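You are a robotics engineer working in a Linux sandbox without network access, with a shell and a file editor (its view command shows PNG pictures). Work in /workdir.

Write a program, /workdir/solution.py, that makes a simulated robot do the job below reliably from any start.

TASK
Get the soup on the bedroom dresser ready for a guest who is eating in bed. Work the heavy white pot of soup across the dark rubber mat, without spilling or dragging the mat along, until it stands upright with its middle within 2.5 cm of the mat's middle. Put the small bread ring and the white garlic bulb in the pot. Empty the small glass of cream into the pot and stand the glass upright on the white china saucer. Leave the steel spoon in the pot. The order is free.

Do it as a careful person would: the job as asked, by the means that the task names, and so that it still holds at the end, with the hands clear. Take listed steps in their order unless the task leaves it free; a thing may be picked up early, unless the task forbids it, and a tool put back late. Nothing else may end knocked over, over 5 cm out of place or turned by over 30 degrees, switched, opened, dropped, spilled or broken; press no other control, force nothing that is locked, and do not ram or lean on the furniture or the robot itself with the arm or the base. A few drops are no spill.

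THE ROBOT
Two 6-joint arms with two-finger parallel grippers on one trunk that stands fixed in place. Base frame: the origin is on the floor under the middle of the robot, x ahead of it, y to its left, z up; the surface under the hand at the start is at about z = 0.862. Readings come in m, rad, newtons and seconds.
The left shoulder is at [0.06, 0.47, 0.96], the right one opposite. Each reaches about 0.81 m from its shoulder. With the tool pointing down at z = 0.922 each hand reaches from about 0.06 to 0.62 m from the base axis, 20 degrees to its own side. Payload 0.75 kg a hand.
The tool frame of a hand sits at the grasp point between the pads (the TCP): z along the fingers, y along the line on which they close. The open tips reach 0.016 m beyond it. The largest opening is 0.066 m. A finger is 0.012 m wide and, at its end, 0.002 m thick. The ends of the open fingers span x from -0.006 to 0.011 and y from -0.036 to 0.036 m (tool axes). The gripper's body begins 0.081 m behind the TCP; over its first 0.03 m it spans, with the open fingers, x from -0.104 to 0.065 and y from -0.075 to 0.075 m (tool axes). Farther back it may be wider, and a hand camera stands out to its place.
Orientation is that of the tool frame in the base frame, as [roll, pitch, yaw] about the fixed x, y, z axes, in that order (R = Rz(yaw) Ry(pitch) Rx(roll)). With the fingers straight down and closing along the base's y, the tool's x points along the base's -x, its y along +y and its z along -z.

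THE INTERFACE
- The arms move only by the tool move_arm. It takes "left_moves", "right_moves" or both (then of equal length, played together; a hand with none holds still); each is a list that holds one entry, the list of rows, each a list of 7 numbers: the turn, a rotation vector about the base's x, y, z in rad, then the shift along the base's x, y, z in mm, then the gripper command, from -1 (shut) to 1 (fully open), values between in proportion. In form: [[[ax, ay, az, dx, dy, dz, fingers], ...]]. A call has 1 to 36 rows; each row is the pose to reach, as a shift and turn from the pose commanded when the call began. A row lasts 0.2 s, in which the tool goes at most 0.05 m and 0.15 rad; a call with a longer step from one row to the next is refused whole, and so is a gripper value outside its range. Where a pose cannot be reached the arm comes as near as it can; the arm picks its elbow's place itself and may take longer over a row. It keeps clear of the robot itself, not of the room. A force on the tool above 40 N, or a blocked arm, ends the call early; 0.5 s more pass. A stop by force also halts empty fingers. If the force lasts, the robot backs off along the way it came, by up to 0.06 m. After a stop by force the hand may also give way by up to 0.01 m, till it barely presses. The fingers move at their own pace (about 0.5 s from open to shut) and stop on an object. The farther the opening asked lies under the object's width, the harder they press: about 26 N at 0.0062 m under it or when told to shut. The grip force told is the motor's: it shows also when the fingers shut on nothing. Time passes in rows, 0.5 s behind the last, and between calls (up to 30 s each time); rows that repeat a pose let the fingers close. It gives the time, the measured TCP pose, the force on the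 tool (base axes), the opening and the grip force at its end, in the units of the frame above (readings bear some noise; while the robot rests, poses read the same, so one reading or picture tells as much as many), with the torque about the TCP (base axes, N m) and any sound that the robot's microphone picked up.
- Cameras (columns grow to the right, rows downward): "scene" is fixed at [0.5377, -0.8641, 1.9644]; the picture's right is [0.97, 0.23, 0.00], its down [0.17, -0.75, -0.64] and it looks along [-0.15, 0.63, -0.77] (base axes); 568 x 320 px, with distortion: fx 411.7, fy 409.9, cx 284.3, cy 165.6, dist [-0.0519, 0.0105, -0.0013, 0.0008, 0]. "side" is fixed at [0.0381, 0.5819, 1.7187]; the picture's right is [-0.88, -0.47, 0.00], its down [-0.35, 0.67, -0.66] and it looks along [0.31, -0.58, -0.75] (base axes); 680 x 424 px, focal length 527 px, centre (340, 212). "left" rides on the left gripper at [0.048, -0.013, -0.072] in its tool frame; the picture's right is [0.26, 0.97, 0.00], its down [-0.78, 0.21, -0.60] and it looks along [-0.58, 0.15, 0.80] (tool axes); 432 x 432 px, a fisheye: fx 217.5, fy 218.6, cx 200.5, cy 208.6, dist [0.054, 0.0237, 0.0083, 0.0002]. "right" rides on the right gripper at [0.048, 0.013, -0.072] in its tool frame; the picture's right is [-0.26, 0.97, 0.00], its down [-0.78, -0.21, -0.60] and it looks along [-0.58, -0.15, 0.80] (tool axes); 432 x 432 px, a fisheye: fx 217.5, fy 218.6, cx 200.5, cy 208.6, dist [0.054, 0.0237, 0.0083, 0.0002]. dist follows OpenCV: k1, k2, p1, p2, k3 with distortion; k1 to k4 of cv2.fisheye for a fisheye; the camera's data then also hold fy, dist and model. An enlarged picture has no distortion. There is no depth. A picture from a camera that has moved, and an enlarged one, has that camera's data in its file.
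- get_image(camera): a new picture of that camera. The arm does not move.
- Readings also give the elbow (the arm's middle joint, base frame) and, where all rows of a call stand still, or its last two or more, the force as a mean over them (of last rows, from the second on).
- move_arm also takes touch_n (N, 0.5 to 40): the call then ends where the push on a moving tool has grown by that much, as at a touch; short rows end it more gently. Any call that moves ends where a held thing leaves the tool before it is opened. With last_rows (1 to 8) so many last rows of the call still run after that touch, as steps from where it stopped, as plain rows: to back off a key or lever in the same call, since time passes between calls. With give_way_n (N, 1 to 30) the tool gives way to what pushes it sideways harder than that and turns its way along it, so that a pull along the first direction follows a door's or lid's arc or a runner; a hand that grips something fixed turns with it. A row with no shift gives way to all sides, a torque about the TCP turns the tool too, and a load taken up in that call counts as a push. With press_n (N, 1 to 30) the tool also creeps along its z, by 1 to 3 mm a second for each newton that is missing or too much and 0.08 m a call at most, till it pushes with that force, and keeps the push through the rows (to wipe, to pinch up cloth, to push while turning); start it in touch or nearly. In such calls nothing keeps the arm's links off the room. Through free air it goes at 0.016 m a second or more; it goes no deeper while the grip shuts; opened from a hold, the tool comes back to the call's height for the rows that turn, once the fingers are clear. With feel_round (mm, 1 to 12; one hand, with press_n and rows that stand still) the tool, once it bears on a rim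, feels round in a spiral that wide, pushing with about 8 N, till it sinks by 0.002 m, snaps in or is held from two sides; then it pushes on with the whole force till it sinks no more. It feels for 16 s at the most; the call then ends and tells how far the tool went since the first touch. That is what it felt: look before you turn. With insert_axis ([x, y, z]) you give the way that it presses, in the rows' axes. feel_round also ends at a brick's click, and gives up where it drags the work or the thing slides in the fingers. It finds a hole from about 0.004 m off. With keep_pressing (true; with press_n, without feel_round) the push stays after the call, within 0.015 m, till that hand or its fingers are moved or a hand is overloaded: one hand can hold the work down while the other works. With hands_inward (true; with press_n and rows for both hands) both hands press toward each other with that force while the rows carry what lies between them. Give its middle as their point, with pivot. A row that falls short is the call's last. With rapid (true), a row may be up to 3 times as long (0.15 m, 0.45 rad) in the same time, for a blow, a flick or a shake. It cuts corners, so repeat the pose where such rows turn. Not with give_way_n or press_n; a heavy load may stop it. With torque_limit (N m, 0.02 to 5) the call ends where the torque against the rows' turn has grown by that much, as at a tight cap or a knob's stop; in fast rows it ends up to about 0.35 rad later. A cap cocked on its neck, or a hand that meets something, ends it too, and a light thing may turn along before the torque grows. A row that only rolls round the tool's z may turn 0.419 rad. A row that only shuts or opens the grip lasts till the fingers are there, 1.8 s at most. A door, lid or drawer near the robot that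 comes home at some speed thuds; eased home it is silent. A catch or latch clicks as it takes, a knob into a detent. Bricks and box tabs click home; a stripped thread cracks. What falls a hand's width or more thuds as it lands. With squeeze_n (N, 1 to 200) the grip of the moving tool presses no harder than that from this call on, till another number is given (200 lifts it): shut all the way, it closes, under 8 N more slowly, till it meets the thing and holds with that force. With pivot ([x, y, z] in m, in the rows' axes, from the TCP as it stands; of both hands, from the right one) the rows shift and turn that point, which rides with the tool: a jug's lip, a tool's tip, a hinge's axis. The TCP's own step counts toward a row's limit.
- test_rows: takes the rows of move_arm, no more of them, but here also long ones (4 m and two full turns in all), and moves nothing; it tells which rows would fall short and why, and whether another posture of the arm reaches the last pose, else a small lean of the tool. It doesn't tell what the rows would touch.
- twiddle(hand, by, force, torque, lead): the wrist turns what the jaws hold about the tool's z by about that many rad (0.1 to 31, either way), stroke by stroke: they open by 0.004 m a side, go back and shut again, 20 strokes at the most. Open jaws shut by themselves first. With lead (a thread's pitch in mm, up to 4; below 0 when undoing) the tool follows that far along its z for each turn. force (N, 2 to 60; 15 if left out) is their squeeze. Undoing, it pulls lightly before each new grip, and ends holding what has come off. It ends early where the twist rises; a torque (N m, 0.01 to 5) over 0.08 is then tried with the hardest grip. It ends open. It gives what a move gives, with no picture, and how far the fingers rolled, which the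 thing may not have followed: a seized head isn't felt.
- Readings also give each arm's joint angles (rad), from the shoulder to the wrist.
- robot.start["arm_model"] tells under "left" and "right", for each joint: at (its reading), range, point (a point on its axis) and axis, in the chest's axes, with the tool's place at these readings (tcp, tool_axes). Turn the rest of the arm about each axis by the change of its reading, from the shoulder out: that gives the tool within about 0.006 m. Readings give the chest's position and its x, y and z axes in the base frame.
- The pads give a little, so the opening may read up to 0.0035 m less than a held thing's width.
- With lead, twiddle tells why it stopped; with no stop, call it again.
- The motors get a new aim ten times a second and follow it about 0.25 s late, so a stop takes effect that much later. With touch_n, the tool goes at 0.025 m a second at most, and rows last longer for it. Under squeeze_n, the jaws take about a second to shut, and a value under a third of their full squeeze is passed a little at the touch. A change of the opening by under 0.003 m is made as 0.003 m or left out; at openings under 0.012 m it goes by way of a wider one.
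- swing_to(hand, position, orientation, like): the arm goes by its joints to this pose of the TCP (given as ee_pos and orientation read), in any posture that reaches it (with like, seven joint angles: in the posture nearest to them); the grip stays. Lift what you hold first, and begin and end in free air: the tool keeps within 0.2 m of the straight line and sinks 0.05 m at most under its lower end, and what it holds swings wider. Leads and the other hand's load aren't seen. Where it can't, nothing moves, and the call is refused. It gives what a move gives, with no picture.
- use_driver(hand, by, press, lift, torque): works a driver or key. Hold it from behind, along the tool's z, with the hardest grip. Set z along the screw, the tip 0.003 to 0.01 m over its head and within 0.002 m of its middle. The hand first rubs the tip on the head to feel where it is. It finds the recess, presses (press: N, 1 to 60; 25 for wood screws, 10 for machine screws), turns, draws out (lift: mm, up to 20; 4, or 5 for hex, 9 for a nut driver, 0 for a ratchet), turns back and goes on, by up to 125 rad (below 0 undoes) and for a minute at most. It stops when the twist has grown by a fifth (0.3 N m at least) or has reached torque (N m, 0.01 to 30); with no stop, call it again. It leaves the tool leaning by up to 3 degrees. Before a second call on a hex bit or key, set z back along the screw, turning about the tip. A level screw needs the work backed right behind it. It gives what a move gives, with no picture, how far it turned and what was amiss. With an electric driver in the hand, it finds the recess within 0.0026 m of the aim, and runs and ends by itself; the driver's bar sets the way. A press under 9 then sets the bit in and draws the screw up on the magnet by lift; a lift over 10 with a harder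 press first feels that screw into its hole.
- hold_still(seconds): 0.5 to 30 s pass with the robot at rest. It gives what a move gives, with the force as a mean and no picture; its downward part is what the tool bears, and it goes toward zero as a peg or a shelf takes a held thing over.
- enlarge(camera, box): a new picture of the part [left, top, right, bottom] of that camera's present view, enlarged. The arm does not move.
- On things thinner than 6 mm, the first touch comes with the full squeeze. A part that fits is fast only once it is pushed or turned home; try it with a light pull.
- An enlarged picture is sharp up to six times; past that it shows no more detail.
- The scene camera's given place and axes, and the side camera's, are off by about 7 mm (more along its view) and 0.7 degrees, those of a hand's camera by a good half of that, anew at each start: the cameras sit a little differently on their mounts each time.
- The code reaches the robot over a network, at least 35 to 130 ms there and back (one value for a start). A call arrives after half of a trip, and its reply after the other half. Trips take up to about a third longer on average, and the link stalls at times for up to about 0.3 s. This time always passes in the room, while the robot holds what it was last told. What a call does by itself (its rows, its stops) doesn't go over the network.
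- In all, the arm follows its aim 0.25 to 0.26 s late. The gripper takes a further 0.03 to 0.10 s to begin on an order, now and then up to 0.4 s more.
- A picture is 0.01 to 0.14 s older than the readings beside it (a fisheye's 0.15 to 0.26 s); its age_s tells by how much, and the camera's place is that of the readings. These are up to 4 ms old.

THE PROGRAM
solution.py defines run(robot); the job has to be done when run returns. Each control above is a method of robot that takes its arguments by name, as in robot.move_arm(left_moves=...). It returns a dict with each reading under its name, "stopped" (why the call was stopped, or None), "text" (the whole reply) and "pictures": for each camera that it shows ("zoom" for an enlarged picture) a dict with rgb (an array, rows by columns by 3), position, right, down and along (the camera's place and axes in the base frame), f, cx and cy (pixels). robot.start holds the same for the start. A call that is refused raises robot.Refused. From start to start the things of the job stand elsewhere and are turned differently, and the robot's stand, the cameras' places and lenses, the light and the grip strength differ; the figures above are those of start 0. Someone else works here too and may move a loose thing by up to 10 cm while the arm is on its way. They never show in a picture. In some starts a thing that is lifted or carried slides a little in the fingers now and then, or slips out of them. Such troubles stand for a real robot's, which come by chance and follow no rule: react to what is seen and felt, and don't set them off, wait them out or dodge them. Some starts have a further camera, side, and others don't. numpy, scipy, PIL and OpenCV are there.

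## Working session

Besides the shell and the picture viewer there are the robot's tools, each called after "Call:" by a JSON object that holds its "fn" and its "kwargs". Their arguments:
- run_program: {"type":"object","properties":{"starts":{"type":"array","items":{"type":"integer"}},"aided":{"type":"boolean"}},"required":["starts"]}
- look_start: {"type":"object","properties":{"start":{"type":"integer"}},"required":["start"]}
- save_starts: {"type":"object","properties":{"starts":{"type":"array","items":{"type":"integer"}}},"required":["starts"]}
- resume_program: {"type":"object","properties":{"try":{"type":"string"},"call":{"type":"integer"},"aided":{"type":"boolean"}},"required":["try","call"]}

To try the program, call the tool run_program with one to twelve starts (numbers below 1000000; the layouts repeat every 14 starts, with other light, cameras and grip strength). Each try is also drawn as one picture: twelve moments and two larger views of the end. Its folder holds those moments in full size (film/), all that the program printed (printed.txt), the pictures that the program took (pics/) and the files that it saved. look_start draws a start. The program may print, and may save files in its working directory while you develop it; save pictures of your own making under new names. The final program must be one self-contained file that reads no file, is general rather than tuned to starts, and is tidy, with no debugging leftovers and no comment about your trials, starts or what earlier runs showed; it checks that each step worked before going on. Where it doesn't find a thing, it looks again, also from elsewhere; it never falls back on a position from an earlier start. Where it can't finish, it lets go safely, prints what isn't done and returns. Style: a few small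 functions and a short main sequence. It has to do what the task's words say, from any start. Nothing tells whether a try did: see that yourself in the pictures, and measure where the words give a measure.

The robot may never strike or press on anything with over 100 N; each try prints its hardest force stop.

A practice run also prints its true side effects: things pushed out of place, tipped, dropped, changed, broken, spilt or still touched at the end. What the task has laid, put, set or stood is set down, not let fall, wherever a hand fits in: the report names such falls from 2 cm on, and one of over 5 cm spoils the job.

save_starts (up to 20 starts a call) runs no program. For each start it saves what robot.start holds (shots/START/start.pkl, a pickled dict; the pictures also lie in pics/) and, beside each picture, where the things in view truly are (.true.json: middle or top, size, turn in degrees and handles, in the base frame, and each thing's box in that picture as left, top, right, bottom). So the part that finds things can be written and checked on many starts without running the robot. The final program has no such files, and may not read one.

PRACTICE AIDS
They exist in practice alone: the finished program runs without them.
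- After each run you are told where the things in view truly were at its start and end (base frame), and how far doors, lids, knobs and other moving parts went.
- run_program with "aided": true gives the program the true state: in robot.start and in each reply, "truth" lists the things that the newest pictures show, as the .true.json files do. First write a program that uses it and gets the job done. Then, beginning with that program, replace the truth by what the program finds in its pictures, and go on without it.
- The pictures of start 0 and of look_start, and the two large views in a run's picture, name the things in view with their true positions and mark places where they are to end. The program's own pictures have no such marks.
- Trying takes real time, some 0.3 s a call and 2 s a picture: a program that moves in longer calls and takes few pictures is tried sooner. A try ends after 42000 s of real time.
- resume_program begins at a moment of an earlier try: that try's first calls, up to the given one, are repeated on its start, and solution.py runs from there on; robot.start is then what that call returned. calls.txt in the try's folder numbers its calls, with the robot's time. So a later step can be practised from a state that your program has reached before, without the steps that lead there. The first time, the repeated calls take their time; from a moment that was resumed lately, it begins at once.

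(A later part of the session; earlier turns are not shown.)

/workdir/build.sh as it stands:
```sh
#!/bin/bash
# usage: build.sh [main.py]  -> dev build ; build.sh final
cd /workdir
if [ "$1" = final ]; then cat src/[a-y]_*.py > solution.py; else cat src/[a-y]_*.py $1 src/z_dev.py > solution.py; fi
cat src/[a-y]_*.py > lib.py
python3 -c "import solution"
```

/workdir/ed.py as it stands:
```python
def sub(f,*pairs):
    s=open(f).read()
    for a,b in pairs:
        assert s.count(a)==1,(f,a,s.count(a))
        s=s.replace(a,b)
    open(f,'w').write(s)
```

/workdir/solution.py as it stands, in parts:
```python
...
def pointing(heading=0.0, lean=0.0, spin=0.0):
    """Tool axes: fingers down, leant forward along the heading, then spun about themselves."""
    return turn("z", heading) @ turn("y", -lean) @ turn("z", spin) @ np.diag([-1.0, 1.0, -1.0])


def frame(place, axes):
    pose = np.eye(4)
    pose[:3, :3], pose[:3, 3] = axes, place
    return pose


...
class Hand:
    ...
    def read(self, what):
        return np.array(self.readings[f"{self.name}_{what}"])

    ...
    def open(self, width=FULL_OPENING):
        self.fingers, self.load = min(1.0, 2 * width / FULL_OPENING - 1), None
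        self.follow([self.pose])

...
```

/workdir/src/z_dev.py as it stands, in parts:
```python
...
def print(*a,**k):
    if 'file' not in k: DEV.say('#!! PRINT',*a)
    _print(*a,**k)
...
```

```bash
cd /workdir && sed -n 420,760p solution.py
```

```text
def mat_shape(places, heading, eye, grow):
    points, normals = mat_edge(heading)
    return places[:, None] + points + grow * normals


def spoon_shape(places, heading, eye, grow):
    """Outline of the spoon: its place is the bowl's middle, its heading from the handle to the bowl."""
    bowl = circle(1.0, 14)[np.r_[0:6, 9:14]] * [0.030 + grow, 0.017 + grow, 0]
    handle = [[x, side * max(0.0, 0.0025 - 0.018 * x + grow), 0]
              for x in -np.geomspace(0.04, 0.155, 12) for side in (-1, 1)]
    points = np.vstack([bowl, handle, [[0.030 - SPOON_LENGTH - grow, 0, 0]]])
    return places[:, None] + points @ turn("z", heading).T + 0.005 * UP


class Kind:
    """How a thing looks: its colour, its outline, and how well these must fit to count as found."""

    def __init__(self, name, colour, shape, size, least, headings=(0.0,)):
        self.name, self.colour, self.shape = name, colour, shape
        self.size, self.least, self.headings = size, least, headings


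MAT = Kind("mat", dark, mat_shape, 0.06, 0.45, np.arange(-90.0, 90.0, 6.0))
POT = Kind("pot", warm, soup_shape, 0.04, 0.38)
TANK = Kind("humidifier", blue, round_shape((0.10, TANK_RADIUS), (TANK_TOP - TOP, TANK_RADIUS)), 0.05, 0.3)
SAUCER = Kind("saucer", grey, round_shape((SAUCER_RIM - TOP, SAUCER_RADIUS + 0.001)), 0.04, 0.38)
GLASS = Kind("glass", white, round_shape((0.005, 0.016), (GLASS_HEIGHT - 0.001, 0.022)), 0.02, 0.52)
GARLIC = Kind("garlic", ivory, round_shape((0.003, 0.012), (0.009, 0.021), (0.017, 0.024), (0.026, 0.019),
                                           (0.034, 0.009)), 0.02, 0.75)
RING = Kind("bread ring", warm, round_shape((0.002, 0.0195), (0.0055, 0.021), (0.009, 0.0195)), 0.016, 0.35)
SPOON = Kind("spoon", steely, spoon_shape, 0.02, 0.62, np.arange(-180.0, 180.0, 3.0))


def contrast(view, layer, inside, outside):
    """For each row of points: along what share of it a layer drops outwards; less if little is in sight."""
    drops = np.clip(view.sample(layer, inside) - view.sample(layer, outside), -1, 1)
    seen, wanted = np.isfinite(drops).sum(-1), np.isfinite(inside + outside)[..., 0].sum(-1)
    return np.nansum(drops, -1) / np.maximum(seen, 1) * ramp(seen / np.maximum(wanted, 1), 0.3, 0.55)


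def best_fit(view, layer, kind, places, headings, margins):
    """The place and heading where the colour is most inside the outline and least outside it."""
    best = (-1.0, places[0], headings[0])
    for heading in headings:
        scores = np.mean([contrast(view, layer, kind.shape(places, heading, view.eye, -margin),
                                   kind.shape(places, heading, view.eye, margin)) for margin in margins], 0)
        if scores.max() > best[0]:
            best = (scores.max(), places[scores.argmax()], heading)
    return best


def locate(view, kind, middle, half):
    """Score, place and heading of the best match on the dresser's top within `half` of `middle`."""
    layer, step = kind.colour(view), kind.size / 4
    places = grid(middle, half, step, TOP)
    places = places[places[:, 0] < BACK_EDGE - kind.size / 2]
    if kind is SPOON:
        places = places[places[:, 0] > FRONT_EDGE + 0.04]
        bowl, around = (places[:, None] + circle(radius, 12) for radius in (0.009, 0.036))
        places = places[np.argsort(-contrast(view, layer, bowl, around))[:400]]
    margins = (kind.size / 6, kind.size / 2.5)
    _, place, heading = best_fit(view, layer, kind, places, kind.headings, margins)
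    for fine in (step / 3, step / 9):
        turns = np.linspace(-3, 3, 7) * fine / step * 3 if len(kind.headings) > 1 else np.zeros(1)
        places = grid(place, 3 * fine, fine, TOP)
        _, place, heading = best_fit(view, layer, kind, places, heading + turns, (0.001, 0.002, margins[0]))
    return best_fit(view, layer, kind, place[None], [heading], margins)


def find(view, kind, middle, half):
    """The thing's pose on the dresser's top, or None if it is not seen there."""
    score, place, heading = locate(view, kind, middle, half)
    return frame(place, turn("z", heading)) if score >= kind.least else None


def drum(place, radius, low, high):
    return np.vstack([at_height(place, z) + circle(radius) for z in (low, high)])


# ---------------------------------------------------------------- calibration

def wood_colour(view):
    """The commonest colour of the dresser's top."""
    colours = view.colours(grid([0.5, 0.0], [0.18, 0.45], 0.01, TOP))
    light = colours.mean(-1)
    return np.median(colours[light > np.nanpercentile(light, 75) - 0.4], 0)


def tip_corners(view):
    return apply(view.hand_pose, [[0.005, side * (view.opening / 2 + 0.0005), 0.0] for side in (-1, 1)])


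def seen_tips(raws, wood):
    """Pixels of the two fingertips: the points of what stays dark in all pictures."""
    always_dark = np.max([raw.light for raw in raws], 0) < wood.mean() - 0.5
    parts, _ = ndimage.label(always_dark)
    rows, columns = np.nonzero(always_dark & (np.bincount(parts.ravel())[parts] > 3000))
    pixels, view, tips = np.c_[columns, rows], raws[0], []
    for side, expected in zip((-1, 1), view.project(tip_corners(view))):
        root = view.project(apply(view.hand_pose, finger_corners(side, view.opening)[4:8].mean(0)))
        near = pixels[np.linalg.norm(pixels - expected, axis=1) < 55]
        if len(near) == 0:
            raise Trouble("a hand camera does not show the fingers")
        tips.append(near[np.argsort(near @ (expected - root))[-3:]].mean(0))
    return np.array(tips)


def seen_edges(view, mat, reach):
    """For each point on the mat's edge: the pixel where dark turns bright, and the direction across."""
    points, normals = mat_points(mat, view.eye)
    pixels = view.project(points)
    along = unit(view.project(points + 0.001 * np.cross(UP, normals)) - pixels)
    across = along[:, ::-1] * [-1, 1]
    across *= np.sign(np.sum((view.project(points + 0.001 * normals) - pixels) * across, 1))[:, None]
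    steps = np.arange(-reach - 4, reach + 4.01, 0.2)
    line = pixels[:, None] + across[:, None] * steps[:, None]
    light = read_pixels(np.exp(view.light), line)
    slope = ndimage.gaussian_filter1d(light, 3, axis=1, order=1)[:, 20:-20]
    slope = np.nan_to_num(slope) * (light[:, :-40] < 0.55) * (light[:, 40:] > 0.65)
    sharpest = (slope * (1 - 0.5 * np.abs(steps[20:-20]) / reach)).argmax(1)
    return line[np.arange(len(line)), sharpest + 20], across * (slope.max(1) > 0.012)[:, None]


def mat_points(mat, eye):
    """The mat's outline for (x, y, heading): on the sides that face the eye it is the lower edge."""
    points, normals = mat_edge(mat[2], 30)
    points = points + at_height(mat, TOP)
    points[np.sum((eye - points) * normals, 1) > 0, 2] = TOP
    return points, normals


def fit_errors(hand, raws, mat, pot):
    """Fit the joints' and the camera's errors to the mat's edges and the fingertips."""
    spread = np.r_[np.radians([0.4, 0.6, 0.7, 2, 2, 2, 0.4, 0.4, 0.4]), [0.004] * 3]
    tips = seen_tips(raws, hand.wood)

    def misfit(guess, edges):
        views = [hand.corrected(raw, guess[:12]) for raw in raws]
        tip_misfit = (views[0].project(tip_corners(views[0])) - tips).ravel()
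        parts = [np.sum((view.project(mat_points(guess[12:], view.eye)[0]) - pixels) * across, 1)
                 for view, (pixels, across) in zip(views, edges)]
        return np.concatenate([np.zeros(0), *parts]), np.r_[3 * tip_misfit, 3 * guess[:12] / spread]

    def softened(guess, edges, scale):
        edge_misfit, rest = misfit(guess, edges)
        return np.r_[edge_misfit / np.sqrt(1 + (edge_misfit / scale) ** 2), rest]

    guess = least_squares(softened, np.r_[np.zeros(12), mat], args=([], 1.0)).x
    for reach in (24, 18, 12, 7, 4):
        hand.errors = guess[:12]
        pot_now = pot + at_height(guess[12:] - mat, 0)
        pot_body = drum(pot_now, POT_RADIUS + 0.008, TOP, POT_RIM)
        edges = [seen_edges(hand.look(raw).without(pot_body, reach // 2), guess[12:], reach) for raw in raws]
        guess = least_squares(softened, guess, args=(edges, reach / 4), x_scale=np.r_[spread, 0.01, 0.01, 1],
                              max_nfev=15).x
    hand.errors = guess[:12]
    edge_misfit = np.abs(misfit(guess, edges)[0])
    return guess[12:], np.count_nonzero((edge_misfit > 0) & (edge_misfit < 1)) / len(edge_misfit)


# ---------------------------------------------------------------- choosing poses

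# Drums that cover each thing: how far ahead of its place, radius, height.
BULK = {MAT: [], POT: [(0, POT_RADIUS, 0.089), (-0.088, 0.03, 0.072), (0.088, 0.03, 0.072)],
        TANK: [(0, TANK_RADIUS, TANK_TOP - TOP), (0, 0.094, 0.1), (-0.06, 0.068, 0.085), (0.095, 0.02, 0.295)],
        SAUCER: [(0, SAUCER_RADIUS, 0.018)], GLASS: [(0, GLASS_RADIUS, GLASS_HEIGHT + 0.004)],
        GARLIC: [(0, 0.024, 0.044)], RING: [(0, 0.023, 0.011)], SPOON: [(0, 0.03, 0.008)]}


def twist(hand, pose):
    """About how far the wrist is rolled at this pose."""
    return (heading_of(pose[:3, 1]) - hand.heading_to(hand.arm(pose)[1]) + 90) % 360 - 180


def reach_left(hand, pose):
    """How far the arm is from being stretched; below zero too if the wrist is straight or near its stops."""
    elbow, wrist = hand.arm(pose)
    bend = np.degrees(np.arccos(unit(wrist - elbow) @ pose[:3, 2]))
    spare_angle = min(bend - 10, 118 - bend, 150 - abs(twist(hand, pose)))
    return min(0.592 - np.linalg.norm(wrist - hand.shoulder), spare_angle / 500)


def body_spheres(hand, pose, opening):
    """Middles and radii of spheres that cover the fingers, the gripper with its cameras, and the forearm."""
    rail = list(itertools.product((-0.022, 0.024), np.linspace(-0.075, 0.075, 5), (-0.097, -0.127)))
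    bracket = list(itertools.product((-0.11, -0.06), (-0.025, 0.025), (-0.118, -0.16)))
    corners = np.vstack([finger_corners(-1, opening), finger_corners(1, opening), rail, bracket])
    camera = apply(pose, [[0.052, -hand.side * 0.013, -0.093]])
    elbow, wrist = hand.arm(pose)
    links = np.vstack([np.linspace(apply(pose, [0, 0, -0.14]), wrist, 4), np.linspace(wrist, elbow, 12)])
    radii = np.r_[np.zeros(len(corners)), 0.014, np.full(len(links), 0.035)]
    return np.vstack([apply(pose, corners), camera, links]), radii


def room_left(hand, pose, obstacles, opening):
    """The least distance from the hand and forearm to upright drums (x, y, radius, top)."""
    points, radii = body_spheres(hand, pose, opening)
    beside, above = apart(points[:, None], obstacles) - obstacles[:, 2], points[:, 2:] - obstacles[:, 3]
    outside = np.hypot(np.maximum(beside, 0), np.maximum(above, 0))
    return np.min(outside + np.minimum(np.maximum(beside, above), 0) - radii[:, None], initial=1.0)


def drums_of(kind, pose):
    return [[*apply(pose, [ahead, 0, 0])[:2], radius, TOP + height] for ahead, radius, height in BULK[kind]]


def obstacles_but(hand, *kinds):
    drums = [row for kind, pose in hand.known.items() if kind not in kinds for row in drums_of(kind, pose)]
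    return np.reshape(drums, (-1, 4))


def without_things(view, known, kinds):
    for kind in set(kinds) & set(known):
        for x, y, radius, top in drums_of(kind, known[kind]):
            view = view.without(drum([x, y], radius + 0.003, TOP, top))
    return view


def clutter_round(hand, kind):
    """Low drums wherever the last picture shows neither wood nor the mat near a thing."""
    view = without_things(hand.view, hand.known, hand.known)
    points = grid(hand.known[kind][:3, 3], 0.07, 0.007, TOP)
    covered = (view.sample(view.tint, points) > 0.13) | (view.sample(view.light, points) < -0.8)
    off_mat = np.any(np.abs(apply(np.linalg.inv(hand.known[MAT]), points)[:, :2]) > MAT_HALF + 0.015, 1)
    return np.reshape([[x, y, 0.003, TOP + 0.03] for x, y, _ in points[covered & off_mat]], (-1, 4))


def choose(hand, poses, obstacles, opening=FULL_OPENING):
    """The first of these poses with ample reach and room, else the one with the most."""
    margins = [min(reach_left(hand, raised(pose, 0.02)), room_left(hand, pose, obstacles, opening), 0.017)
               for pose in poses]
    if max(margins) < -0.004:
        raise Trouble(f"the {hand.name} hand has no reach or no room there")
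    return poses[int(np.argmax(margins))]


def within_reach(hand, pose):
    """The pose, drawn in towards the shoulder if the arm would be overstretched."""
    out = apply(pose, [0, 0, -WRIST_TO_TIP]) - hand.shoulder
    excess = max(0.0, np.linalg.norm(out[:2]) - np.sqrt(0.576 ** 2 - out[2] ** 2))
    return frame(pose[:3, 3] - excess * unit(at_height(out, 0)), pose[:3, :3])


def lift(hand, z, speed=0.11):
    for _ in range(3):
        if hand.place[2] < z - 0.01:
            hand.go(within_reach(hand, raised(hand.pose, z - hand.place[2])), speed)


def travel(hand, goal, z=TOP + 0.155, speed=0.11):
    """Go to a pose over the top of what stands on the dresser."""
    if apart(hand.place, within_reach(hand, goal)[:3, 3]) > 0.02 or gap(hand.pose, goal)[1] > 10:
        lift(hand, z, speed)
        if abs(twist(hand, goal) - twist(hand, hand.pose)) > 120:
            hand.go(within_reach(hand, frame(hand.place, pointing(hand.heading_to(hand.place), 15))), speed)
        hand.go(within_reach(hand, raised(goal, max(0.0, z - goal[2, 3]))), speed)
    hand.settle(within_reach(hand, goal), 0.02 if goal[2, 3] > z else 0.008)


# ---------------------------------------------------------------- getting ready and looking round

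def lookouts(hand):
    """Poses from which the camera sees the mat and this hand's side of the dresser."""
    return [frame([x, hand.side * y, z], pointing(hand.side * heading, lean)) for x, y, z, heading, lean in (
        (0.27, 0.17, 1.16, -15, 25), (0.42, 0.13, 1.10, -20, 32), (0.27, 0.28, 1.15, 0, 25), (0.24, 0.05, 1.10, -10, 25))]


def park(hand):
    travel(hand, frame([0.25, hand.side * 0.35, 1.16], pointing(-hand.side * 30)), TOP + 0.19)


def calibrate(hand):
    """Picture the mat from several poses, fit the hand's errors and note the mat's (x, y, heading)."""
    hand.go(lookouts(hand)[0])
    hand.measure_play()
    for lookout in lookouts(hand):
        hand.errors = np.zeros(12)
        travel(hand, lookout)
        raws = [hand.snap()]
        hand.wood = wood_colour(raws[0])
        view = hand.look(raws[0])
        score, mat, heading = locate(view, MAT, [0.48, 0.0], [0.15, 0.35])
        if score < MAT.least:
            continue
        pot = locate(view, POT, mat, 0.17)[1]
        for aside, reach, z, lean, spin in ((0, 0.44, 1.10, 20, 70), (0, 0.44, 1.10, 20, 0), (0, 0.44, 1.10, 20, -70),
                                            (12, 0.47, 1.06, 20, -60), (-12, 0.30, 1.05, 25, 0)):
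            way = hand.heading_to(mat) - hand.side * aside
            hand.go(frame(at_height(hand.shoulder + reach * towards(way), z), pointing(way, lean, -hand.side * spin)))
            raws.append(hand.snap())
        hand.mat, quality = fit_errors(hand, raws, np.r_[mat[:2], heading], pot)
        if quality > 0.3:
            park(hand)
            return
    raise Trouble("the mat is not found")


def align(first, second):
    """Turn the two waists' errors until both hands see the mat at one place, and tell its pose."""
    sweeps = [np.cross(hand.model["axis"][0], at_height(hand.mat, 0) - hand.shoulder)[:2] for hand in (first, second)]
    angles = np.linalg.solve(np.c_[sweeps[0], -sweeps[1]], second.mat[:2] - first.mat[:2])
    first.errors[0] += angles[0]
    second.errors[0] += angles[1]
    heading = first.mat[2] + np.degrees(angles[0]) * first.model["axis"][0][2]
    return frame(at_height(first.mat[:2] + angles[0] * sweeps[0], TOP), turn("z", heading))


LOOKALIKES = {MAT: [POT], RING: [POT], GLASS: [POT, TANK, SAUCER], SAUCER: [POT, TANK],
              GARLIC: [POT, SAUCER, GLASS, SPOON], SPOON: [POT, SAUCER, GLASS, GARLIC]}


def spot(hand, kind, middle, half):
    """Look for a thing from where the hand is, and note its pose if it is seen."""
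    hand.view = hand.look()
    pose = find(without_things(hand.view, hand.known, LOOKALIKES.get(kind, [])), kind, middle, half)
    if pose is not None:
        hand.known[kind] = pose
    return pose


def sightings(hand, kind):
    """The poses at which a thing shows from one lookout after another."""
    for lookout in lookouts(hand):
        travel(hand, lookout)
        pose = spot(hand, kind, [0.5, hand.side * 0.21], [0.23, 0.37])
        if pose is not None:
            yield pose


def seek(hand, kind):
    for pose in sightings(hand, kind):
        return pose
    raise Trouble(f"the {kind.name} is not found")


def look_round(hand):
    """Note where the things on this hand's side stand, so as to keep clear of them."""
    if hand.side > 0:
        travel(hand, frame([0.2, 0.3, 1.16], pointing(10, 38)))
```

```bash
cd /workdir && sed -n 760,1090p solution.py; cat src/z_dev.py p0.py sm.sh lg.sh
```

```text
        travel(hand, frame([0.2, 0.3, 1.16], pointing(10, 38)))
        spot(hand, TANK, [0.5, 0.35], 0.25)
    for kind in (POT, SAUCER, GLASS) if hand.side > 0 else (GARLIC, RING):
        next(sightings(hand, kind), None)


def look_closely(hand, kind, viewpoint, speed=0.11):
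    """Go to the viewpoint that belongs to a thing's pose, till a look from there finds it still in that pose.

    If it does not show, seek it from afar and come back to a higher viewpoint."""
    last_seen = [hand.known[kind]] if kind in hand.known else []
    for misses, before in enumerate(itertools.chain(last_seen, sightings(hand, kind))):
        for _ in range(3):
            travel(hand, raised(viewpoint(before), 0.025 * misses), speed=speed)
            now = spot(hand, kind, before[:3, 3], 0.11)
            if now is None:
                break
            if np.less(gap(now, before), (0.02, 10)).all():
                return now
            before = now
    raise Trouble(f"the {kind.name} is not found")


def hover(hand, kind, goal):
    """Stop just over a goal for a last look, since someone may have moved the thing meanwhile."""
    hand.settle(raised(goal, 0.045), 0.004)
    before = hand.known[kind][:3, 3]
    score, now, _ = locate(hand.look(), kind, before, 0.04)
    if score < 0.5 * kind.least or apart(now, before) > 0.015:
        raise Trouble(f"the {kind.name} is no longer in its place")


def look_at_pot(hand, speed=0.11, aside=0.0):
    """Look down into the pot; from aside if what the hand holds would hide it."""
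    def viewpoint(pot):
        way = hand.heading_to(pot[:3, 3]) + hand.side * 15
        place = pot[:3, 3] + turn("z", way) @ [-0.045, hand.side * aside, 0]
        return frame(at_height(place, POT_RIM + 0.095), pointing(way, 30))

    return look_closely(hand, POT, viewpoint, speed)


# ---------------------------------------------------------------- taking and letting go

Load = collections.namedtuple("Load", "kind hold width taken_at")


def holds(hand):
    """Whether the load still keeps the fingers apart, once they have come to rest."""
    if hand.load is not None and hand.read("finger_force") < 3:
        hand.move([hand.pose] * 8)
    return hand.load is not None and hand.read("opening") > 0.5 * hand.load.width


def check_hold(hand):
    if not holds(hand):
        raise Trouble(f"the {hand.load.kind.name} has slipped out")


def grasp(hand, kind, force, widths):
    """Shut on a thing, lift it a little and note how it is held: the hand's pose as seen from the thing."""
    width = hand.shut(force)
    if not widths[0] < width < widths[1]:
        raise Trouble(f"the {kind.name} is not in the fingers")
    pose, place = hand.pose, hand.known.pop(kind)[:3, 3]
    across = unit(at_height(pose[:3, 1], 0))
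    thing = frame(place + across * (across @ (pose[:3, 3] - place)), turn("z", heading_of(across) - 90))
    hand.load = Load(kind, np.linalg.inv(thing) @ pose, width, pose)
    lift(hand, pose[2, 3] + 0.03, 0.04)
    check_hold(hand)


def release(hand, width):
    """Open the fingers this wide and tell the pose in which the load was left."""
    check_hold(hand)
    pose = hand.pose @ np.linalg.inv(hand.load.hold)
    hand.open(width)
    return pose


def let_go(hand):
    """Set a load down where it was taken, loosen the fingers and draw the hand clear."""
    if holds(hand):
        travel(hand, raised(hand.load.taken_at, 0.05), speed=0.07)
        hand.touch_down(hand.load.taken_at)
    hand.open(max(hand.read("opening") + 0.008, 0.036))
    lift(hand, TOP + 0.16, 0.07)


def check_in_pot(hand, kind, pose):
    """Look whether the pot stands round the place where a thing was left."""
    if apart(look_at_pot(hand)[:3, 3], pose[:3, 3]) > POT_RADIUS:
        raise Trouble(f"the {kind.name} has missed the pot")


# ---------------------------------------------------------------- the cream

def grasp_glass(hand, grip):
    hand.settle(grip)
    grasp(hand, GLASS, 200, (0.03, 0.052))


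def take_glass(hand):
    def plan(glass):
        place = glass[:3, 3]
        ways = hand.heading_to(place) + np.array([0, 10, -10, 20, -20, 30, -30, 45, 60])
        return choose(hand, [frame(place + 0.006 * towards(way) + 0.022 * UP, pointing(way, 30)) for way in ways],
                      obstacles_but(hand, GLASS))

    hand.open()
    grip = plan(look_closely(hand, GLASS, lambda glass: raised(plan(glass), 0.055)))
    hover(hand, GLASS, grip)
    grasp_glass(hand, grip)


def pouring_pose(hand, pot, tilt):
    """The hand's pose with the glass tilted about its lip, low over the pot."""
    way = hand.heading_to(pot[:3, 3])
    spout = way + 65 + 60 * tilt / 106
    axes = turn("z", spout) @ turn("y", tilt) @ turn("z", -45)
    ahead = np.interp(tilt, (40, 80), (0.018, 0.0)) * towards(spout) - 0.006 * towards(way)
    lip = at_height(pot[:3, 3] + ahead, POT_RIM + np.interp(tilt, (0, 25, 70, 106), (0.04, 0.03, 0.038, 0.06)))
    return frame(lip - axes @ (GLASS_RADIUS * towards(45.0) + GLASS_HEIGHT * UP), axes) @ hand.load.hold


def soup_is_creamy(hand):
    """Cream turns the red soup orange."""
    points = grid(look_at_pot(hand)[:3, 3], 0.06, 0.005, SOUP_LEVEL)
    soup = points[hand.view.sample(warm(hand.view), points) > 0.9]
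    red, green, _ = np.median(hand.view.colours(soup), 0)
    return red - green < 0.65


def pour_cream(hand):
    if not holds(hand):
        take_glass(hand)
    pot = look_at_pot(hand, 0.07)
    hand.settle(pouring_pose(hand, pot, 0), 0.005)
    check_hold(hand)
    for tilts in (np.linspace(0, 40, 11), np.linspace(40, 72, 11), np.linspace(72, 106, 11)):
        hand.follow([pouring_pose(hand, pot, tilt) for tilt in tilts[1:]])
    hand.follow([hand.pose] * 12)
    hand.follow([raised(pouring_pose(hand, pot, 106 * (1 - share)), 0.06 * share) for share in eased(30)])
    if not soup_is_creamy(hand):
        raise Trouble("the soup shows no cream")


def stand_glass(hand):
    def plan(saucer):
        place = at_height(saucer[:3, 3], SAUCER_FLOOR)
        way = hand.heading_to(place)
        shifts = np.vstack([np.zeros(3), circle(0.012, 8), circle(0.024, 12)])
        return choose(hand, [frame(place + shift, turn("z", way + aside)) @ hand.load.hold
                             for shift in shifts for aside in (0, 10, 20, 30)], obstacles_but(hand, SAUCER))

    if not holds(hand):
        take_glass(hand)
    goal = plan(look_closely(hand, SAUCER, lambda saucer: raised(plan(saucer), 0.09)))
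    hover(hand, SAUCER, goal)
    hand.touch_down(goal)
    grip = hand.pose
    glass = hand.known[GLASS] = release(hand, FULL_OPENING)
    lift(hand, grip[2, 3] + 0.07, 0.05)
    above = hand.pose
    if apart(look_closely(hand, SAUCER, lambda _: above)[:3, 3], glass[:3, 3]) > 0.045:
        grasp_glass(hand, grip)
        raise Trouble("the glass has missed the saucer")


# ---------------------------------------------------------------- the pot

def pull_pot(hand):
    """Pinch the pot's wall and draw it to the mat's middle in short, slow strokes."""
    def plan(pot):
        wall = [0, hand.side * (POT_RADIUS - 0.002), POT_RIM - TOP - 0.03]
        return pot @ frame(wall, turn("x", -hand.side * 3) @ pointing(0, 20))

    hand.open(0.036)
    pot = look_closely(hand, POT, lambda pot: raised(plan(pot), 0.09))
    hand.settle(raised(plan(pot), 0.045), 0.005)
    hand.settle(plan(pot), 0.004)
    if not 0.001 < hand.shut() < 0.01:
        raise Trouble("the pot's wall is not in the fingers")
    end = frame(hand.place + hand.known[MAT][:3, 3] - pot[:3, 3], hand.pose[:3, :3])
    for _ in range(12):
        rest = apart(hand.place, end[:3, 3])
        if rest > 0.003:
            hand.go(blend(hand.pose, end, min(1, 0.03 / rest)), 0.02)
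    let_go(hand)
    hand.open()


def pot_is_centred(hand):
    return apart(seek(hand, POT)[:3, 3], seek(hand, MAT)[:3, 3]) < 0.016


def centre_pot(hand):
    if not pot_is_centred(hand):
        pull_pot(hand)
        if not pot_is_centred(hand):
            raise Trouble("the pot is off the mat's middle")


# ---------------------------------------------------------------- the bread ring and the garlic

def take_food(hand, kind, force):
    """Grip a round thing as deep as can be, with the fingertips just off the dresser."""
    def plan(food, obstacles):
        place = food[:3, 3] + 0.003 * UP
        return choose(hand, [frame(place, pointing(hand.heading_to(place) + aside, lean)) for lean in (8, 20, 30)
                             for aside in (0, 20, -20, 40, -40, 60, -60, 80, -80)], obstacles)

    hand.open()
    food = look_closely(hand, kind, lambda food: raised(plan(food, obstacles_but(hand, kind)), 0.07))
    grip = plan(food, np.vstack([obstacles_but(hand, kind), clutter_round(hand, kind)]))
    hover(hand, kind, grip)
    hand.skim(grip)
    grasp(hand, kind, force, (0.025, 0.056))


def lay_in_pot(hand, aside, ahead, z, lean):
    kind, pot = hand.load.kind, look_at_pot(hand)[:3, 3]
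    way = hand.heading_to(pot) + aside
    goal = frame(at_height(pot + ahead * towards(way), z), pointing(way, lean))
    way_in = [within_reach(hand, goal @ frame([0, 0, -back], np.eye(3))) for back in (0.09, 0.045, 0.0)]
    check_hold(hand)
    for pose in way_in:
        hand.settle(pose, 0.005)
    left_at = release(hand, hand.read("opening") + 0.01)
    for pose in way_in[-2::-1]:
        hand.go(pose, 0.06)
    check_in_pot(hand, kind, left_at)


def add_ring(hand):
    if not holds(hand):
        take_food(hand, RING, 10)
    lay_in_pot(hand, 0, -0.002, SOUP_LEVEL + 0.005, 10)


def add_garlic(hand):
    if not holds(hand):
        take_food(hand, GARLIC, 16)
    lay_in_pot(hand, 35, 0.025, POT_FLOOR + 0.02, 16)


# ---------------------------------------------------------------- the spoon

def take_spoon(hand):
    def plan(spoon):
        return choose(hand, [spoon @ frame([-back, 0, 0.005], turn("x", roll) @ pointing(0, lean))
                             for roll in (0, 4, 8, 12) for back in (0.1, 0.09, 0.08, 0.12)
                             for lean in (28, 24, 20, 34, 15)], obstacles_but(hand, SPOON), 0.03)

    hand.open()
    grip = plan(look_closely(hand, SPOON, lambda spoon: raised(plan(spoon), 0.06)))
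    hand.open(0.03)
    hand.touch_down(grip)
    grasp(hand, SPOON, 200, (0.002, 0.014))


def lay_spoon_aside(hand):
    """Move the spoon to the mat's far corner, where the pot will not bar the way to it."""
    if not holds(hand):
        take_spoon(hand)
    spoon = hand.known[MAT] @ frame([MAT_HALF[0] + 0.124, hand.side * (MAT_HALF[1] - 0.033), 0], np.eye(3))
    hand.go(raised(spoon @ hand.load.hold, 0.03), 0.07)
    hand.touch_down(spoon @ hand.load.hold)
    release(hand, 0.03)
    hand.known[SPOON] = spoon
    lift(hand, TOP + 0.08, 0.07)
    hand.open()


def add_spoon(hand):
    """Lower the bowl to the pot's floor, with the handle over the rim."""
    if not holds(hand):
        take_spoon(hand)
    pot = look_at_pot(hand, aside=0.06)[:3, 3]
    way = hand.heading_to(pot) + hand.side * 25
    check_hold(hand)
    for ahead, height, slope in ((0.035, 0.105, 5), (0.04, 0.075, 14), (0.046, 0.042, 24), (0.048, 0.014, 32)):
        tip = frame(at_height(pot + ahead * towards(way), POT_FLOOR + height), turn("z", way) @ turn("y", slope))
        hand.settle(tip @ frame([-0.03, 0, -0.004], np.eye(3)) @ hand.load.hold, 0.005)
    left_at = release(hand, 0.025)
    lift(hand, TOP + 0.16, 0.05)
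    hand.open()
    check_in_pot(hand, SPOON, left_at)


# ---------------------------------------------------------------- the job

def succeeds(step, hand):
    try:
        step(hand)
    except (Trouble, hand.robot.Refused) as trouble:
        print(f"{step.__name__}: {trouble}")
        return False
    return True


def attempt(step, hand, tries=4):
    """Do a step, starting afresh after trouble. If it will not work, let go and say so."""
    for _ in range(tries):
        if succeeds(step, hand):
            return True
        if not holds(hand):
            succeeds(let_go, hand)
    succeeds(let_go, hand)
    print("Not done:", step.__name__.replace("_", " "))
    return False


def run(robot):
    readings, known = dict(robot.start), {}
    left, right = (Hand(robot, name, readings, known) for name in ("left", "right"))
    if not (attempt(calibrate, right, 2) and attempt(calibrate, left, 2)):
        print("Not done: the whole job")
        return
    known[MAT] = align(right, left)
    for step in (look_round, pour_cream, stand_glass, park):
        attempt(step, left)
    for step in (look_round, lay_spoon_aside, centre_pot, add_ring, add_garlic, add_spoon, centre_pot, park):
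        attempt(step, right)


# ======================================================== DEV
import pickle as _pk, traceback as _tb
class _Rec:
    def __init__(s,r):
        s._r=r; s.start=r.start; s.Refused=r.Refused; s.log=[]; s.moves=[]; s.f=open('log.txt','w'); s.T={}; s.n=0; s._upd(r.start); s.last=dict(r.start)
    def _upd(s,r):
        for t in r.get('truth') or []: s.T[t['name']]=t
    def at(s,n): return np.array(s.T[n].get('centre',s.T[n].get('top')))
    def say(s,*a):
        with np.printoptions(precision=4,suppress=True,linewidth=200): print(*a,file=s.f,flush=True)
    def __getattr__(s,name):
        fn=getattr(s._r,name)
        def call(**kw):
            s.n+=1
            who='>'.join(f.name for f in _tb.extract_stack()[:-1] if 'solution' in f.filename and f.name not in('run','follow','_f','move','attempt','succeeds','_s','_w','go','<listcomp>','<lambda>','_main'))
            try: r=fn(**kw)
            except s.Refused as e: s.say(s.n,who,'REFUSED',e); raise
            s._upd(r)
            if 't' in r: s.last=r
            if name=='move_arm':
                for h in('left','right'):
                    if h+'_moves' in kw:
                        rows=kw[h+'_moves'][0]; s.moves.append(dict(n=s.n,hand=h,who=who,rows=rows,read={k:v for k,v in r.items() if k not in('pictures','truth')})); H=_H.get(h); p=''
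                        if H is not None:
                            H.readings.update(r); p=np.round(H.place,4)
                        extra=[l for l in r['text'].split('\n') if not l.startswith(('left_','right_','t:','chest','left joints','right joints'))]
                        s.say(s.n,r['t'],who,h[0],len(rows),'d',np.round(rows[-1][3:6],1).tolist(),'tip',p,'e',np.round((p-s.want[:3,3])*1e3).astype(int).tolist(),'F',r[h+'_wrist_force'],'o',r[h+'_opening'],r[h+'_finger_force'],'q',np.round(np.delete(r[h+'_joint angles'],2),2).tolist(),*extra)
            else: s.say(s.n,who,name,kw if name!='test_rows' else r['text'])
            if r.get('pictures'):
                s.log.append(dict(n=s.n,who=who,pics={c:{**p,'rgb':cv2.imencode('.webp',p['rgb'],[cv2.IMWRITE_WEBP_QUALITY,101])[1]} for c,p in r['pictures'].items()},truth=dict(s.T),read={k:v for k,v in s.last.items() if k not in('pictures','truth','text')},errors={h:H.errors.copy() for h,H in _H.items()},wood={h:H.wood.copy() for h,H in _H.items()},known={k.name:np.copy(v) for H in _H.values() for k,v in H.known.items()}))
            return r
        return call
_H={}
_init=Hand.__init__
def _i(s,robot,name,*a): _init(s,robot,name,*a); _H[name]=s
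Hand.__init__=_i
_TN={'mat':'bar mat','pot':'small enamel pot','humidifier':'air humidifier','saucer':'saucer','glass':'small glass','garlic':'garlic','bread ring':'hard bread ring','spoon':'soup spoon'}
_loc=locate
def locate(view,kind,middle,half,*a,**k):
    r=_loc(view,kind,middle,half,*a,**k); t=DEV.T.get(_TN.get(kind.name)); x=''
    if t:
        p=np.array(t.get('centre',t.get('top')))+(.0655*towards(t['yaw']+90.) if kind is SPOON else 0); x=('err',np.round((r[1]-p)[:2]*1e3),'z',p[2],'yaw',t.get('yaw'),'tilt',t.get('tilt'))
    DEV.say('# locate',kind.name,'%.2f'%r[0],r[1][:2],'%.1f'%r[2],*x)
    DEV.log[-1].setdefault('loc',[]).append((kind.name,np.copy(middle),half,r))
    if t and ASSIST and kind not in(MAT,) and p[2]<1.05 and MAT in _H['left'].known:
        near=np.all(np.abs(p[:2]-np.asarray(middle)[:2])<np.asarray(half)+.02)
        if near and (r[0]<kind.least or apart(p,r[1])>.03):
            r=_loc(view,kind,p,.015); DEV.say('#!! ASSIST',kind.name,r)
            r=(1,r[1],r[2]) if r[0]>.2 else (1,at_height(p,TOP),t['yaw']+90 if kind is SPOON else 0.)
    return r
ASSIST=globals().get('ASSIST',False)
_fol=Hand.move
def _f(s,poses,**k):
    DEV.want=poses[-1]; return _fol(s,poses,**k)
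Hand.move=_f
def _snapped(fn,before):
    def _w(hand,*a):
        if before: hand.snap()
        r=fn(hand,*a)
        if not before: hand.snap()
        return r
    return _w
grasp=_snapped(grasp,False); release=_snapped(release,True)
_print=print
def print(*a,**k):
    if 'file' not in k: DEV.say('#!! PRINT',*a)
    _print(*a,**k)
_main=run
def run(robot):
    global DEV
    DEV=_Rec(robot)
    try: _main(DEV)
    finally: _pk.dump(dict(start=robot.start,log=DEV.log,moves=DEV.moves),open('log.pkl','wb'))

#!/bin/bash
for d in runs/$1_*; do echo == $d; cat $d/printed.txt; grep '^#!!' $d/log.txt | cut -c1-130;  grep 'stopped\|REFUSED\|sound\|heard\|reach' $d/log.txt | grep -v '^#\|get_image' | sed -E 's/stops so far[^N]*N//; s/ +/ /g' | cut -c1-250; grep '# locate' $d/log.txt | awk '{k=$3; v=($3=="bread"?$5:$4); a[k]=a[k]" "v} END{for(k in a) if (k!="mat") printf "%s%s; ",k,a[k]}' | sed 's/ 0\./ /g'; echo; done
#!/bin/bash
# lg.sh run from [to]
awk -v a=$2 -v b=${3:-9999} '{ if ($1 ~ /^[0-9]+$/) n=$1; if (n>=a && n<=b) print }' runs/$1/log.txt | grep -v get_image | sed -E 's/attempt>//; s/stops so far[^N]*N//; s/ q \[[^]]*\]//; s/ +/ /g' | cut -c1-${W:-200}
```

```bash
cd /workdir && awk 'length>120{print FILENAME": "FNR": "length}' src/[a-y]_*.py; python3 - <<'E'
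import ast,re
src=open('solution.py').read()
t=ast.parse(src)
names=set()
for n in ast.walk(t):
    if isinstance(n,(ast.FunctionDef,ast.ClassDef)): names.add(n.name)
for n in t.body:
    if isinstance(n,ast.Assign):
        for x in ast.walk(n.targets[0]):
            if isinstance(x,ast.Name): names.add(x.id)
for n in sorted(names):
    c=len(re.findall(r'\b'+n+r'\b',src))
    if c<2: print('unused',n)
E
python3 -m pyflakes solution.py 2>&1 | head
```

```text
src/d_setup.py: 6: 122
unused run
python3.13: No module named pyflakes
```

```bash
cd /workdir && python3 - <<'E'
from ed import sub
sub('src/d_setup.py',('''    return [frame([x, hand.side * y, z], pointing(hand.side * heading, lean)) for x, y, z, heading, lean in (
        (0.27, 0.17, 1.16, -15, 25), (0.42, 0.13, 1.10, -20, 32), (0.27, 0.28, 1.15, 0, 25), (0.24, 0.05, 1.10, -10, 25))]
''','''    return [frame([x, hand.side * y, z], pointing(hand.side * heading, lean))
            for x, y, z, heading, lean in ((0.27, 0.17, 1.16, -15, 25), (0.42, 0.13, 1.10, -20, 32),
                                           (0.27, 0.28, 1.15, 0, 25), (0.24, 0.05, 1.10, -10, 25))]
'''))
E
./build.sh final && grep -c DEV solution.py; wc -l solution.py; cp solution.py final_v1.py
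```

```text
0
1084 solution.py
```

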